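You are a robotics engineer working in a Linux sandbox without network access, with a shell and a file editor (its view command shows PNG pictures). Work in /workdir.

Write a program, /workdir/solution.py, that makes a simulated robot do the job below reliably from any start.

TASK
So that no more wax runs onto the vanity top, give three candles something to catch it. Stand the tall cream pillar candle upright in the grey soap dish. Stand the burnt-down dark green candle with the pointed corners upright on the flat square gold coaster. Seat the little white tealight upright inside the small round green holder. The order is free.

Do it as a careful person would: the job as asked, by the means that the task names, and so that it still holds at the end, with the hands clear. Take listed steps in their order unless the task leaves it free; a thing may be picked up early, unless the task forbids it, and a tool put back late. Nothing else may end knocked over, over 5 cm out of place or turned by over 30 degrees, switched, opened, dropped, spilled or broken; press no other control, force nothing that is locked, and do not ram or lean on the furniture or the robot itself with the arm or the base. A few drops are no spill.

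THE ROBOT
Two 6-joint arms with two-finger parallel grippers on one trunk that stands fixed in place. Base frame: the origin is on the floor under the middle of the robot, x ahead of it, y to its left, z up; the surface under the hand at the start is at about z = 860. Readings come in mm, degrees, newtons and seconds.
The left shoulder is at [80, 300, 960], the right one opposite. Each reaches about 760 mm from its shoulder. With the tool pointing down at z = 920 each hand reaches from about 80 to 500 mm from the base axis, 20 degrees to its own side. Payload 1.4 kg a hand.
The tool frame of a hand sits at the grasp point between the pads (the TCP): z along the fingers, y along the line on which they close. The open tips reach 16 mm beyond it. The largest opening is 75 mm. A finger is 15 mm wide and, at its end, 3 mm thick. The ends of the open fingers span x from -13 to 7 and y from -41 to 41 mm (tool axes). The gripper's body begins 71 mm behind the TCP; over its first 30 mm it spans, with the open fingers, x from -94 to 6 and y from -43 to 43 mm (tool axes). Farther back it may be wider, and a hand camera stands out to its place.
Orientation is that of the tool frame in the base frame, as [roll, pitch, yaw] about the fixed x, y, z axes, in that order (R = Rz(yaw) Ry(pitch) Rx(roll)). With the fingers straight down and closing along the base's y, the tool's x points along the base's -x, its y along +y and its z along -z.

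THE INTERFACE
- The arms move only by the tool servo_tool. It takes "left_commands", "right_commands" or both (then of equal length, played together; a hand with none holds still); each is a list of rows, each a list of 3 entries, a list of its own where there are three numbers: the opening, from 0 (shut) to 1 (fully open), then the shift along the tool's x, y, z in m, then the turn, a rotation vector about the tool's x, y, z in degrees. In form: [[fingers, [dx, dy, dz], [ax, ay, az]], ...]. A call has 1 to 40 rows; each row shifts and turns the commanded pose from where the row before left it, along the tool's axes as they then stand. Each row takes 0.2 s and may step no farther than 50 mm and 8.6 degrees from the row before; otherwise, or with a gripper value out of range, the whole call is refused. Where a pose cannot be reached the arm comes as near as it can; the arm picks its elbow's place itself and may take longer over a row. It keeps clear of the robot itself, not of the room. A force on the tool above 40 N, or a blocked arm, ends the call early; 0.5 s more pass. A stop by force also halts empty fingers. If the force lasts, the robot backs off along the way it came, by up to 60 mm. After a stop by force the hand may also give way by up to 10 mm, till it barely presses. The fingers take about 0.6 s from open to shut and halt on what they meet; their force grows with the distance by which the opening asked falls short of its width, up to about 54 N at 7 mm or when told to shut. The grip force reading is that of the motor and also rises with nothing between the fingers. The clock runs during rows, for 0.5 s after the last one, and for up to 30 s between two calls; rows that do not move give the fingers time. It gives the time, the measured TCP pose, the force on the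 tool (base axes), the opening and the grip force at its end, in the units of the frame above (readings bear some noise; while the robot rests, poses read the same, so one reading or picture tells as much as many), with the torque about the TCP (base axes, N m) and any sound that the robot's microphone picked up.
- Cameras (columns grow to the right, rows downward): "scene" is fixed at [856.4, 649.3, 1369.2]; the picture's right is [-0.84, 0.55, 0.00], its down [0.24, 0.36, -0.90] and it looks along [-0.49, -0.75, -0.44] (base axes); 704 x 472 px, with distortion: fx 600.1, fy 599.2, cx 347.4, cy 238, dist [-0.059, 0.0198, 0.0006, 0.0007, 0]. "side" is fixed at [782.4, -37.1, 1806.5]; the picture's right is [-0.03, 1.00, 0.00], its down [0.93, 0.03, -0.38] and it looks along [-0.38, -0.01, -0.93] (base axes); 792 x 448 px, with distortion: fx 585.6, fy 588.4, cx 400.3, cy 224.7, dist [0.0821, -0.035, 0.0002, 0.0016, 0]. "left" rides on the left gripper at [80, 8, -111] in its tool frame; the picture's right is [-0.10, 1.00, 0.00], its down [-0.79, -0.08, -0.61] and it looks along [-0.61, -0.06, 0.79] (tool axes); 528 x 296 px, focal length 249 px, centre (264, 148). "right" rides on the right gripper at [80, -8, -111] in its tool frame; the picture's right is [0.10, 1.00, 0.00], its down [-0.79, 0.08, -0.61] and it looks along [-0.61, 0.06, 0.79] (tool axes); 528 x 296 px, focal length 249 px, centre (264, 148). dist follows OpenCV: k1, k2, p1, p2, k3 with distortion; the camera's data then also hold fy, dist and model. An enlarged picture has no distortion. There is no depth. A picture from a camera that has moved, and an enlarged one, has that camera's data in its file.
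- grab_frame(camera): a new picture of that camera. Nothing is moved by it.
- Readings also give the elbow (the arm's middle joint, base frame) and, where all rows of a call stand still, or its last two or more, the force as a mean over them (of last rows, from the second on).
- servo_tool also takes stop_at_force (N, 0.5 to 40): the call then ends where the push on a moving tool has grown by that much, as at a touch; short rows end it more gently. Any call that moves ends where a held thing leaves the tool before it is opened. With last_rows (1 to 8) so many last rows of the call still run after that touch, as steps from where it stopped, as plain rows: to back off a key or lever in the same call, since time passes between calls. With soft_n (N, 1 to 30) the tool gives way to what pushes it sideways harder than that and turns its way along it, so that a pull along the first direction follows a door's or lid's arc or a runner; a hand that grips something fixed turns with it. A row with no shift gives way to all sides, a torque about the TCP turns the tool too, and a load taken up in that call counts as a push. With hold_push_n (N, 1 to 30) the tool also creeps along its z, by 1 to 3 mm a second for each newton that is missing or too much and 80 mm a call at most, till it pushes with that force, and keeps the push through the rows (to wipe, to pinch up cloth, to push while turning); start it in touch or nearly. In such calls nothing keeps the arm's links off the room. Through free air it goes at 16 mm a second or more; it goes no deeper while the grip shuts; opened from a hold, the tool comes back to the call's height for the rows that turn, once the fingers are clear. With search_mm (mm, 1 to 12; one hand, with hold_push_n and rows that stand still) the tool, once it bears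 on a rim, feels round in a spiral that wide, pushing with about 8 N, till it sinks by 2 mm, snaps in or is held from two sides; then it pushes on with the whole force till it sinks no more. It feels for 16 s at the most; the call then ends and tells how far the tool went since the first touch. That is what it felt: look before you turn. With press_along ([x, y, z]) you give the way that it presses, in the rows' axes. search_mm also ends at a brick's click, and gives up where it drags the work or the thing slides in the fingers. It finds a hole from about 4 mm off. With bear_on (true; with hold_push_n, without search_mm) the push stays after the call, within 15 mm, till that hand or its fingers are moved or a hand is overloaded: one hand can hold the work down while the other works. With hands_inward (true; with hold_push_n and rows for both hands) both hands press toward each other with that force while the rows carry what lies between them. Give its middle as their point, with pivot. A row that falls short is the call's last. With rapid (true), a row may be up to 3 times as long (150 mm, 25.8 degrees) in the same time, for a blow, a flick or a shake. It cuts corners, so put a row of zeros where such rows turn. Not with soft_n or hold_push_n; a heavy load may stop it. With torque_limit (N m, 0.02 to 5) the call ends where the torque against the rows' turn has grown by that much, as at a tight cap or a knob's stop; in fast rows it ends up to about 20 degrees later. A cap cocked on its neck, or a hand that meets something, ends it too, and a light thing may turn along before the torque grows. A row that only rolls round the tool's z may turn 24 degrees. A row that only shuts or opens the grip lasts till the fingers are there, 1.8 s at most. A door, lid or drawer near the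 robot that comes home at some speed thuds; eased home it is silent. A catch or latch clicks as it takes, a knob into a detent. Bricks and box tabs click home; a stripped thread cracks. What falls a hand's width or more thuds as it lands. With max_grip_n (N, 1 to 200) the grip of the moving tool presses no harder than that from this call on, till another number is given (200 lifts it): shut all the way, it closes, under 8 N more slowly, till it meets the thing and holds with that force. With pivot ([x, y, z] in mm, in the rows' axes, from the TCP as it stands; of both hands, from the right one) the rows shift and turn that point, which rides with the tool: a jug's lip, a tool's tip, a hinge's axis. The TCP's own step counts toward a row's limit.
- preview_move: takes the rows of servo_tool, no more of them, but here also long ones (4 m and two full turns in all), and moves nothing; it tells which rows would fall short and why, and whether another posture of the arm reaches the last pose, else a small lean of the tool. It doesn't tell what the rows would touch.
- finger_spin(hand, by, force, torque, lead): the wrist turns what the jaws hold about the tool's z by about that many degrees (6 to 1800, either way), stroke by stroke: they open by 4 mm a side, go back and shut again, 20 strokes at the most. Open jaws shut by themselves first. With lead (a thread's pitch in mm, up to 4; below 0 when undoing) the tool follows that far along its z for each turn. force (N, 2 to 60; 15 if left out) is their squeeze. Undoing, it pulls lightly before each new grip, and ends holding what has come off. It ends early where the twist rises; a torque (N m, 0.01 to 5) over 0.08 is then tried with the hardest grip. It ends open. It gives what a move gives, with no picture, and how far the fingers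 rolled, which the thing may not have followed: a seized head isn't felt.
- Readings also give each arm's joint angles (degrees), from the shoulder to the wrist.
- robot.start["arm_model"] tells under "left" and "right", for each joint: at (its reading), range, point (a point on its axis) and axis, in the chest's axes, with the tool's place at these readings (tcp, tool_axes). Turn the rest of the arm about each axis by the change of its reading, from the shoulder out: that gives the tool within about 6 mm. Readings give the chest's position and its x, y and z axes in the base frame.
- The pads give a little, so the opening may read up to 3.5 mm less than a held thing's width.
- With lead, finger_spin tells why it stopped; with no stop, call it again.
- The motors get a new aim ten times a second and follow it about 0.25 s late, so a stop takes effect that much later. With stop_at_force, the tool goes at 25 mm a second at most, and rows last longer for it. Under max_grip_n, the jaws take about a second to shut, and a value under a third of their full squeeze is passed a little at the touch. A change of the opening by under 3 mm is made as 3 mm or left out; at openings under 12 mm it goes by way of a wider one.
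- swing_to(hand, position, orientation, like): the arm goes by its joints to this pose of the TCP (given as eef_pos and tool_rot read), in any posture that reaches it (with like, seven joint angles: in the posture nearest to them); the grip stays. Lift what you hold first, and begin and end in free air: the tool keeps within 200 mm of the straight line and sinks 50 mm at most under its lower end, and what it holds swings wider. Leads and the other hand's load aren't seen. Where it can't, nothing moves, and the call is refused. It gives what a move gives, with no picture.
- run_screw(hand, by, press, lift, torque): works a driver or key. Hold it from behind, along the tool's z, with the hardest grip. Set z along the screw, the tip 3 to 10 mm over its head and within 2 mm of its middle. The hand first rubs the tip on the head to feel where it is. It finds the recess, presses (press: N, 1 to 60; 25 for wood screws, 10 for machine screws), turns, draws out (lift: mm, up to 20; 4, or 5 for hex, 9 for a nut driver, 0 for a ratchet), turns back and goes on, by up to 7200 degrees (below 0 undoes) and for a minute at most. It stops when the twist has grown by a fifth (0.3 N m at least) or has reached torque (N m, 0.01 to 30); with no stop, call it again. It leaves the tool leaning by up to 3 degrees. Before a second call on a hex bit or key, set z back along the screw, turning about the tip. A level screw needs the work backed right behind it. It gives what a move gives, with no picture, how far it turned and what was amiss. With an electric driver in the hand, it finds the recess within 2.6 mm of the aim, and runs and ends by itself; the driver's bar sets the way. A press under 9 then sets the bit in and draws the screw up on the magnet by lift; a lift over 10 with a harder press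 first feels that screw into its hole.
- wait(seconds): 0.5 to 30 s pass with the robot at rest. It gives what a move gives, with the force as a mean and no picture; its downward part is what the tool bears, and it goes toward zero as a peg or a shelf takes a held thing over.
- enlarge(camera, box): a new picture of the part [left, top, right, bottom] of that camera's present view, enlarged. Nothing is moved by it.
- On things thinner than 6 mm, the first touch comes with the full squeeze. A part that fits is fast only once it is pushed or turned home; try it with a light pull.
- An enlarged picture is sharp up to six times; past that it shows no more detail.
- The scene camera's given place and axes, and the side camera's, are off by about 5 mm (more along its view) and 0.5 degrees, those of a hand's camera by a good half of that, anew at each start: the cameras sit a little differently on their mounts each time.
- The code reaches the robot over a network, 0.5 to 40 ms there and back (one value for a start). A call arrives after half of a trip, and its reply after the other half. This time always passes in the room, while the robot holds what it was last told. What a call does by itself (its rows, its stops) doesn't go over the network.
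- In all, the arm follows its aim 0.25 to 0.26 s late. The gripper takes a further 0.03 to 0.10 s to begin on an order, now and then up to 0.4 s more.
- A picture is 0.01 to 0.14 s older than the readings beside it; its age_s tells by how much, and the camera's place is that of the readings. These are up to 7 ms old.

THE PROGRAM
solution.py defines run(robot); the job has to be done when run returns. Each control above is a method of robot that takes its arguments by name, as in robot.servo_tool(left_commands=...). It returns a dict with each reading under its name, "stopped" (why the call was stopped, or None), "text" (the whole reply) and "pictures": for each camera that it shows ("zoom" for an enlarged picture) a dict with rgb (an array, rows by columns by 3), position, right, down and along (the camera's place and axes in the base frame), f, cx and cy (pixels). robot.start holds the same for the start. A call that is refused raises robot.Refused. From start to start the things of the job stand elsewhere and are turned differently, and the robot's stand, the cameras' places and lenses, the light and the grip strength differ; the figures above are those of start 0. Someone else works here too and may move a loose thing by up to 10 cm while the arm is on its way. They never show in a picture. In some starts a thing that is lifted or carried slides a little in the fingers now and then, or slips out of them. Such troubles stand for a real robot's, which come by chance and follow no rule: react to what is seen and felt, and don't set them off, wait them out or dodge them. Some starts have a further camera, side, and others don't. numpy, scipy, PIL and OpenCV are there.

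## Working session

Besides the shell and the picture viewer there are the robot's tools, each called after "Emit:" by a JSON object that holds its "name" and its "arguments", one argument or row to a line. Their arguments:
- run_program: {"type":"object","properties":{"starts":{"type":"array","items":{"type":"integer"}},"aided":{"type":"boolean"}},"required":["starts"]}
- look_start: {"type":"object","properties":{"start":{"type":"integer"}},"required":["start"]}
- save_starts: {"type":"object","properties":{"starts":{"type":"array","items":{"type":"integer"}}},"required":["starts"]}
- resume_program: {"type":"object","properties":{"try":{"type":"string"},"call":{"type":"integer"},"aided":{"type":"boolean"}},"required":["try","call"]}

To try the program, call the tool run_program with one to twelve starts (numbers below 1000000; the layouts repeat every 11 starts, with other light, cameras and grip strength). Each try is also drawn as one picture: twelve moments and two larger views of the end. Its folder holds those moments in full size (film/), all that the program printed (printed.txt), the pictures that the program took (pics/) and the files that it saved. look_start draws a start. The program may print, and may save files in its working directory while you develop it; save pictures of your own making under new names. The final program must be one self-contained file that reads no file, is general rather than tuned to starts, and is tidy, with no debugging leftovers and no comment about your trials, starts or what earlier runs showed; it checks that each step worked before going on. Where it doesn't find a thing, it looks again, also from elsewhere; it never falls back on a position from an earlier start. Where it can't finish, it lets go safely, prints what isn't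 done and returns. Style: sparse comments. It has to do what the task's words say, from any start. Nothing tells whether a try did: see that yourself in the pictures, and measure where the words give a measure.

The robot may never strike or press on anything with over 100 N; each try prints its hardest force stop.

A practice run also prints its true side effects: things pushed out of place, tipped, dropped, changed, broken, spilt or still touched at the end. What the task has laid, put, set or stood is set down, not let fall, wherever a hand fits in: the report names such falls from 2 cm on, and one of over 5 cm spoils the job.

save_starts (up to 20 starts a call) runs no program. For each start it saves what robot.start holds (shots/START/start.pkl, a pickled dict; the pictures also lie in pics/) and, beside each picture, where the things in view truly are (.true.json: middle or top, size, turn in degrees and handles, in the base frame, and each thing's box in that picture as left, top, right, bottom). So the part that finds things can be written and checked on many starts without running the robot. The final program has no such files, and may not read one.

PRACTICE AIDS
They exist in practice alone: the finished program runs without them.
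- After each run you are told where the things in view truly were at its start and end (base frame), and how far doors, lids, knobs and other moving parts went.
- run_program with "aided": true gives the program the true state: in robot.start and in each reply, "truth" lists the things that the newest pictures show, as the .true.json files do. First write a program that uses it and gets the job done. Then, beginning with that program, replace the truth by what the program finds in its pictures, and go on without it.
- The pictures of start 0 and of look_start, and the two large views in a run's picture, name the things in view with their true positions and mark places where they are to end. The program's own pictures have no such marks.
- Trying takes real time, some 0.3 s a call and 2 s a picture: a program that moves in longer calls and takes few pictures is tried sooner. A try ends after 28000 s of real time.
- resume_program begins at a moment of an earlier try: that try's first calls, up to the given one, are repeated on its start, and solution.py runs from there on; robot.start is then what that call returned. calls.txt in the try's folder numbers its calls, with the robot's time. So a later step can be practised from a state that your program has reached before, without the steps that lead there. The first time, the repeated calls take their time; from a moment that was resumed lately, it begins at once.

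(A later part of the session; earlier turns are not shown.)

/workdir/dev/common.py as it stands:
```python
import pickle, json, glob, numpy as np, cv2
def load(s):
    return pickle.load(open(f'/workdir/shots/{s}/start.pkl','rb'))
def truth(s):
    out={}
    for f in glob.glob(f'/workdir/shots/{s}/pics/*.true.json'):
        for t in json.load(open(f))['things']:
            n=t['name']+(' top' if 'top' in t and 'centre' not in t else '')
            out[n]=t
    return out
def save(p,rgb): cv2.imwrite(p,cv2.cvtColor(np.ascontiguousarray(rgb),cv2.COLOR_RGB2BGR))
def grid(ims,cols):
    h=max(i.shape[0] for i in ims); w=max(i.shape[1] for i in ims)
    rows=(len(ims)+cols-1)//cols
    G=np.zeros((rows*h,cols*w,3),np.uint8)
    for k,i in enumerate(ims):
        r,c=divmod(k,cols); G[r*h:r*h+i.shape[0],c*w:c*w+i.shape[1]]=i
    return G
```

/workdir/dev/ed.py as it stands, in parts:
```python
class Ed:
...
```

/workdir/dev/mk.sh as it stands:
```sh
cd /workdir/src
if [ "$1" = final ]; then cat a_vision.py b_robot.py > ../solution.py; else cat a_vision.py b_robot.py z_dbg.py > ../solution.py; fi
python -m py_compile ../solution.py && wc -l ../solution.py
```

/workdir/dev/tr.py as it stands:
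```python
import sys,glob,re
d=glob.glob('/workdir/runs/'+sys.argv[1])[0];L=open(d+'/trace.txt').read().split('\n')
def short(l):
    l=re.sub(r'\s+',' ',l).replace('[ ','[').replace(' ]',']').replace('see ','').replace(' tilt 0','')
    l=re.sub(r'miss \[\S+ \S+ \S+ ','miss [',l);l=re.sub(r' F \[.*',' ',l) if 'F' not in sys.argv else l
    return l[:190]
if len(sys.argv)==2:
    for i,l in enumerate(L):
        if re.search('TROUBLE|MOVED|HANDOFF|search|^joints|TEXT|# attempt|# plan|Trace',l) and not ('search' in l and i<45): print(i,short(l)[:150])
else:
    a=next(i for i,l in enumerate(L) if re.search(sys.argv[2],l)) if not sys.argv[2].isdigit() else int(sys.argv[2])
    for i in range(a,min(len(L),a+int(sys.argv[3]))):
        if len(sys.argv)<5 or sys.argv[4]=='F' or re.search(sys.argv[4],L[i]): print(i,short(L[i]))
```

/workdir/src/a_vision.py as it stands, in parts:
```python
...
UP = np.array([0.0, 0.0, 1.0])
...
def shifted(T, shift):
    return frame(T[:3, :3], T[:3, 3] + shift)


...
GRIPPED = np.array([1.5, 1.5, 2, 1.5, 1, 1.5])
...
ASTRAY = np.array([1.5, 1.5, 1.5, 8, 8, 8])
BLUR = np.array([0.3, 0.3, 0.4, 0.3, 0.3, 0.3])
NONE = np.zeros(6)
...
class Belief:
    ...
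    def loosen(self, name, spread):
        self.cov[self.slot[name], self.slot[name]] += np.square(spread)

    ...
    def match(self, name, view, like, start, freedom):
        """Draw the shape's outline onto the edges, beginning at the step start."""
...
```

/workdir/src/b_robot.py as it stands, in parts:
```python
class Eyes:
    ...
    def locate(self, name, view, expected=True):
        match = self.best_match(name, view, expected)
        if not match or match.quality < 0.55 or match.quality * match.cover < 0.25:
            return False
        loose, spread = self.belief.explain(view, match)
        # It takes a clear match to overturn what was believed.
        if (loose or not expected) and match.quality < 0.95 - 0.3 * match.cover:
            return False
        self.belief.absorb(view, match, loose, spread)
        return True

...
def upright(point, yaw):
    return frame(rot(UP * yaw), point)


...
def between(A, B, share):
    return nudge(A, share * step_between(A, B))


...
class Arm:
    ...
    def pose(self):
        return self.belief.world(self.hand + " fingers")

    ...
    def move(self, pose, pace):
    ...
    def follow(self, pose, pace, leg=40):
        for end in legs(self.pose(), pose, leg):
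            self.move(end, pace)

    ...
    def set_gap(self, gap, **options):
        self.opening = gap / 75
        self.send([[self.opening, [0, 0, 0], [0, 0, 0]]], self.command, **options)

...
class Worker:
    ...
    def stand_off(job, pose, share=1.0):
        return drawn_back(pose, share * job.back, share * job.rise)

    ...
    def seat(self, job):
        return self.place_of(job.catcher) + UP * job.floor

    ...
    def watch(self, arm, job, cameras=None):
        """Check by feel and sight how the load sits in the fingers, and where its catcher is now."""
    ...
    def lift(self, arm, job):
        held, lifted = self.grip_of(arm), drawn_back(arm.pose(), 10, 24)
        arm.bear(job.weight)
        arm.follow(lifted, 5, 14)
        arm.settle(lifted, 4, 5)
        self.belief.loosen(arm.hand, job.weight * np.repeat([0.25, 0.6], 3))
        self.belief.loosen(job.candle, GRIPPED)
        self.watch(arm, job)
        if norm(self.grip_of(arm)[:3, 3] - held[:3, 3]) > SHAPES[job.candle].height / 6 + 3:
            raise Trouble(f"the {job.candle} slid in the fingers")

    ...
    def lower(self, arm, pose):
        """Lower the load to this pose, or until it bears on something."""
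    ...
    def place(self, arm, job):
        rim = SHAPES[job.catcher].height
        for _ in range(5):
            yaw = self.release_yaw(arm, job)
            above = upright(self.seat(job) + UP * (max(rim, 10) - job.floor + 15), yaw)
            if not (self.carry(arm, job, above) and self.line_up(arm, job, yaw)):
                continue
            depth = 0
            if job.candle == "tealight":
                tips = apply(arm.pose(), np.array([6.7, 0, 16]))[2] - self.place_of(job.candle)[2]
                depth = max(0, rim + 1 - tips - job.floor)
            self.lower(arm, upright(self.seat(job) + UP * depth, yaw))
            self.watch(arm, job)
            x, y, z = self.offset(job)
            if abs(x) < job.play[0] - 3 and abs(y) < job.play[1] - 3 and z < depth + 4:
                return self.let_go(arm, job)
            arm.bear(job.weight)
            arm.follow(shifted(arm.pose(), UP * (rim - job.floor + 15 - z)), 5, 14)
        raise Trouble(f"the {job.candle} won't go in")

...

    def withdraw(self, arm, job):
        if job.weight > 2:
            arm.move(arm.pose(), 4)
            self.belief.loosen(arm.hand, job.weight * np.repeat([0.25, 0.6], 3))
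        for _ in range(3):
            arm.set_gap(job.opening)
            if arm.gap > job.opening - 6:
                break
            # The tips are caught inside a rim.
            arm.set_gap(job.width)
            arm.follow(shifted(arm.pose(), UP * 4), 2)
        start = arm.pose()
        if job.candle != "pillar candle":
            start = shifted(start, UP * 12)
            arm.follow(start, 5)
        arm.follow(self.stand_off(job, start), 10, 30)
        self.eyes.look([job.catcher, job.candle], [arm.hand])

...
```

```bash
cd /workdir/dev; python tr.py 013_start31 "# line_up.*tealight" 45; cat tiles.py | head -30
```

```text
337 # line_up left tealight 19.450070173346223
338  t192 c205 tealig scene q0.93 c0.46 k0.8 ok [490.9 89.3 906.6] yaw19 lean1.8 d2.3 err [-3.3 0.5 1.1] tilt 5 
339  t193 c205 holder scene q1.00 c0.82 k1.0 ok [490.8 91.5 860.2] yaw-1 lean0.1 d0.0 err [-3.2 0.5 0.2] 
340  t194 c206 tealig left q0.86 c1.00 k0.7 ok [490.2 89.2 906.2] yaw20 lean1.2 d0.7 err [-3.9 0.3 0.7] tilt 5 H [0.1 3.3 -0.3 10.6 5.1 -0.8]
341  t195 c206 holder left q0.98 c0.88 k1.0 ok [490.6 91.4 860.2] yaw-1 lean0.1 d0.1 err [-3.4 0.4 0.2] H [0. 3.1 -0.3 10.6 5.1 -0.6]
342  c207 246s mv l n6 at [481.5 95.3 913.7] miss [-1.5 0.3 -1.9] sag [0.1 -0.6 0.3] gap 36.9 14.3 
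343  c208 247s mv l n3 at [482.8 94.9 916.6] miss [-0.2 -0.1 1.1] sag [0.1 -0.5 0.1] gap 36.9 14.4 
344  t196 c209 tealig scene q0.89 c0.47 k0.8 ok [490.8 91.1 895.7] yaw19 lean0.7 d0.6 err [-4.2 0.2 0.2] tilt 4 
345  t197 c209 holder scene q0.98 c0.79 k1.0 ok [490.7 91.5 860.2] yaw-1 lean0.1 d0.1 err [-3.3 0.5 0.2] 
346  t198 c210 tealig left q0.79 c1.00 k0.6 ok [490.7 91.3 895.5] yaw19 lean0.2 d0.4 err [-4.3 0.3 0.] tilt 4 H [0.3 3. -0.3 10.3 4.9 -0.9]
347  t199 c210 holder left q0.88 c0.80 k1.0 ok [490.6 91.4 860.2] yaw-1 lean0.1 d0.2 err [-3.5 0.4 0.2] H [0.2 2.9 -0.2 10.5 5.2 -0.8]
348 # lower left [490.6 91.4 882.5]
349  c211 250s mv l n4 at [482.9 95.6 912.9] miss [0. 0.6 0.9] sag [0.2 -0.6 0.1] gap 36.9 13.9 
350  c212 252s mv l n2 at [483. 95.1 908.2] miss [0.2 0. 0.3] sag [0.2 -0.5 0.] gap 36.9 14.0 
351  c213 253s mv l n2 at [483.1 94.6 903.7] miss [0.3 -0.5 0.5] sag [0.1 -0.3 -0.2] gap 36.9 14.3 
352  t200 c214 tealig scene q0.93 c0.46 k0.8 ok [491. 91. 882.1] yaw19 lean0.6 d0.2 err [-5.1 -0.9 -0.4] tilt 4 
353  t201 c214 holder scene q0.95 c0.75 k1.0 ok [490.6 91.6 860.2] yaw-2 lean0.1 d0.2 err [-3.4 0.6 0.2] 
354  t202 c215 tealig left q0.95 c1.00 k0.6 ok [491.9 91.3 882.1] yaw20 lean2.7 d1.0 err [-4.4 -0.4 -0.4] tilt 4 H [0.4 2.9 -0.3 10.6 5.9 -0.]
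355  t203 c215 holder left q0.83 c0.72 k1.0 ok [490.6 91.4 860.2] yaw-2 lean0.1 d0.2 err [-3.4 0.4 0.2] H [0.5 2.9 -0.3 10.2 6.6 -0.4]
356 # let_go left tealight
357 # withdraw left tealight
358  c216 255s mv l n1 at [484.6 96. 903.7] miss [1.7 1. 0.5] sag [0.1 -0. -0.1] gap 58.0 0.0 
359  c217 257s mv l n5 at [484.9 96.6 912.] miss [0.3 0.6 -3.7] sag [-0.3 -0. -0.] gap 58.0 0.1 
360  c218 259s mv l n3 at [478.2 99. 932.4] miss [1. -0.9 0.9] sag [-0.2 -0.1 0.2] gap 58.0 0.0 
361  c219 260s mv l n3 at [469.6 103. 951.1] miss [0.1 -0.1 -0.1] sag [-0. -0.4 0.5] gap 58.0 0.1 
362  c220 262s mv l n3 at [462.4 107. 970.5] miss [0.6 0.6 -0.2] sag [0.1 -0.6 0.7] gap 58.0 0.0 
363  t204 c221 tealig left q1.00 c0.51 k0.9 ok [488.6 82.6 868.3] yaw20 lean0.6 d10.2 err [-1.5 -0.4 0.8] H [0.4 2.9 -0.3 9.6 7. -0.4]
364  t205 c221 holder left q0.98 c0.81 k1.0 ok HANDOFF [490.9 92. 860.2] yaw-2 lean0.1 d0.1 err [0.9 9. 0.2] H [0.1 2.5 -0.1 10.6 15.6 0.1]
365  c222 264s mv l n1 at [465.5 116.3 970.9] miss [3.7 10. 0.2] sag [0.1 -0.5 0.4] gap 75.0 0.0 
366 # park left
367  c223 267s mv l n10 at [297.3 325.4 1075.9] miss [-2.7 -4.6 5.9] sag [0. -0.4 0.1] gap 75.0 0.0 
368  t206 c224 holder scene q0.99 c1.00 k1.0 ok MOVED [487.5 84.4 860.2] yaw-1 lean0.1 d8.4 err [-2.5 1.4 0.2] 
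369  t207 c224 tealig scene q1.00 c1.00 k1.0 ok [487.2 83.4 868.5] yaw19 lean0.7 d1.6 err [-2.7 0.5 1.] 
370  t208 c225 tealig side q0.99 c1.00 k1.0 ok [487.5 83.9 868.9] yaw19 lean0.7 d0.7 err [-2.4 1. 1.4] 
371  t209 c225 holder side q0.94 c1.00 k1.0 ok [487.7 84.4 860.2] yaw-2 lean0.1 d0.2 err [-2.4 1.4 0.2] 
372 # survey
373  t210 c226 pillar scene q0.95 c1.00 k0.9 ok [604.8 394. 870.] yaw18 lean0.1 d0.1 err [-2.3 3. 0.5] 
374  t211 c226 soap d scene q0.90 c0.78 k0.8 ok [602.2 392.6 859.7] yaw50 lean0.1 d0.2 err [-2.8 2.6 -0.3] 
375  t212 c226 tealig scene q0.88 c1.00 k1.0 ok [487.6 84.1 868.7] yaw19 lean0.1 d0.3 err [-2.3 1.1 1.2] 
376  t213 c226 holder scene q0.98 c1.00 k1.0 ok [487.5 84.4 860.2] yaw3 lean0.1 d0.2 err [-2.5 1.4 0.2] 
377  t214 c226 coaste scene q0.79 c0.56 k0.1 ok [587.4 -118.7 859.6] yaw90 lean0.2 d0.1 err [-2.6 1.3 -0.4] 
378  t215 c226 green scene q0.80 c1.00 k0.9 ok [588.6 -121. 862.] yaw-13 lean1.4 d0.1 err [-2.2 1.8 -0.] 
379  t216 c227 tealig side q1.00 c1.00 k1.0 ok [487.6 84.3 868.8] yaw19 lean0.1 d0.2 err [-2.4 1.3 1.3] 
380  t217 c227 pillar side q0.91 c1.00 k1.0 ok [604.8 394. 870.1] yaw18 lean0.1 d0.0 err [-2.2 3. 0.6] 
381  t218 c227 holder side q0.99 c1.00 k1.0 ok [487.5 84.3 860.2] yaw-2 lean0.1 d0.1 err [-2.5 1.2 0.2] 
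import sys,pickle,glob
from common import *
d=glob.glob('/workdir/runs/'+sys.argv[1]+'*')[0] if not sys.argv[1].startswith('/') else sys.argv[1]
T=pickle.load(open(d+'/tiles.pkl','rb'));idx=[]
for a in sys.argv[2:]:
    if '-' in a: x,y=map(int,a.split('-'));idx+=range(x,y+1)
    else: idx.append(int(a))
save('/tmp/a.png',grid([cv2.imdecode(T[i],1) for i in idx if i<len(T)],8))
```

```bash
cd /workdir; cp -r src src_v3; cd dev; cat > /tmp/e1.py <<'EOF'
from ed import Ed
r=Ed('b_robot.py')
r('''        # It takes a clear match to overturn what was believed.
        if (loose or not expected) and match.quality < 0.95 - 0.3 * match.cover:
            return False
''','''        # It takes a clear match to overturn what was believed; shadows cut false rims out of a held tealight.
        needed = 0.85 if name == "tealight" and self.belief.parent[name] else 0.95 - 0.3 * match.cover
        if (loose or not expected) and match.quality < needed:
            return False
''')
r.between('''    def withdraw(self, arm, job):''','''        arm.follow(self.stand_off(job, start), 10, 30)''','''    def withdraw(self, arm, job):
        if job.weight > 2:
            arm.move(arm.pose(), 4)
            self.belief.loosen(arm.hand, job.weight * YIELD)
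        # Tips that dip into the holder would drag it along if they opened wide.
        arm.set_gap(job.width + 6 if job.candle == "tealight" else job.opening)
        start = arm.pose()
        if job.candle != "pillar candle":
            start = shifted(start, UP * 12)
            arm.follow(start, 5)
        if job.candle == "tealight":
            arm.set_gap(job.opening)
''')
r('''        self.belief.loosen(arm.hand, job.weight * np.repeat([0.25, 0.6], 3))
        self.belief.loosen(job.candle, GRIPPED)''','''        self.belief.loosen(arm.hand, job.weight * YIELD)
        self.belief.loosen(job.candle, GRIPPED)''')
r('''            self.lower(arm, upright(self.seat(job) + UP * depth, yaw))
            self.watch(arm, job)''','''            self.lower(arm, upright(self.seat(job) + UP * depth, yaw))
            self.belief.loosen(arm.hand, job.weight * YIELD)
            self.watch(arm, job)''')
r("depth = max(0, rim + 1 - tips - job.floor)","depth = max(0, rim + 1.5 - tips - job.floor)")
r=Ed('a_vision.py')
r('''BLUR = np''','''YIELD = np.array([0.25, 0.25, 0.25, 0.6, 0.6, 0.6])
BLUR = np''')
EOF
python /tmp/e1.py; bash mk.sh
```

```text
1265 ../solution.pyTraceback (most recent call last):
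  File "/tmp/e1.py", line 1, in <module>
    from ed import Ed
ModuleNotFoundError: No module named 'ed'
```

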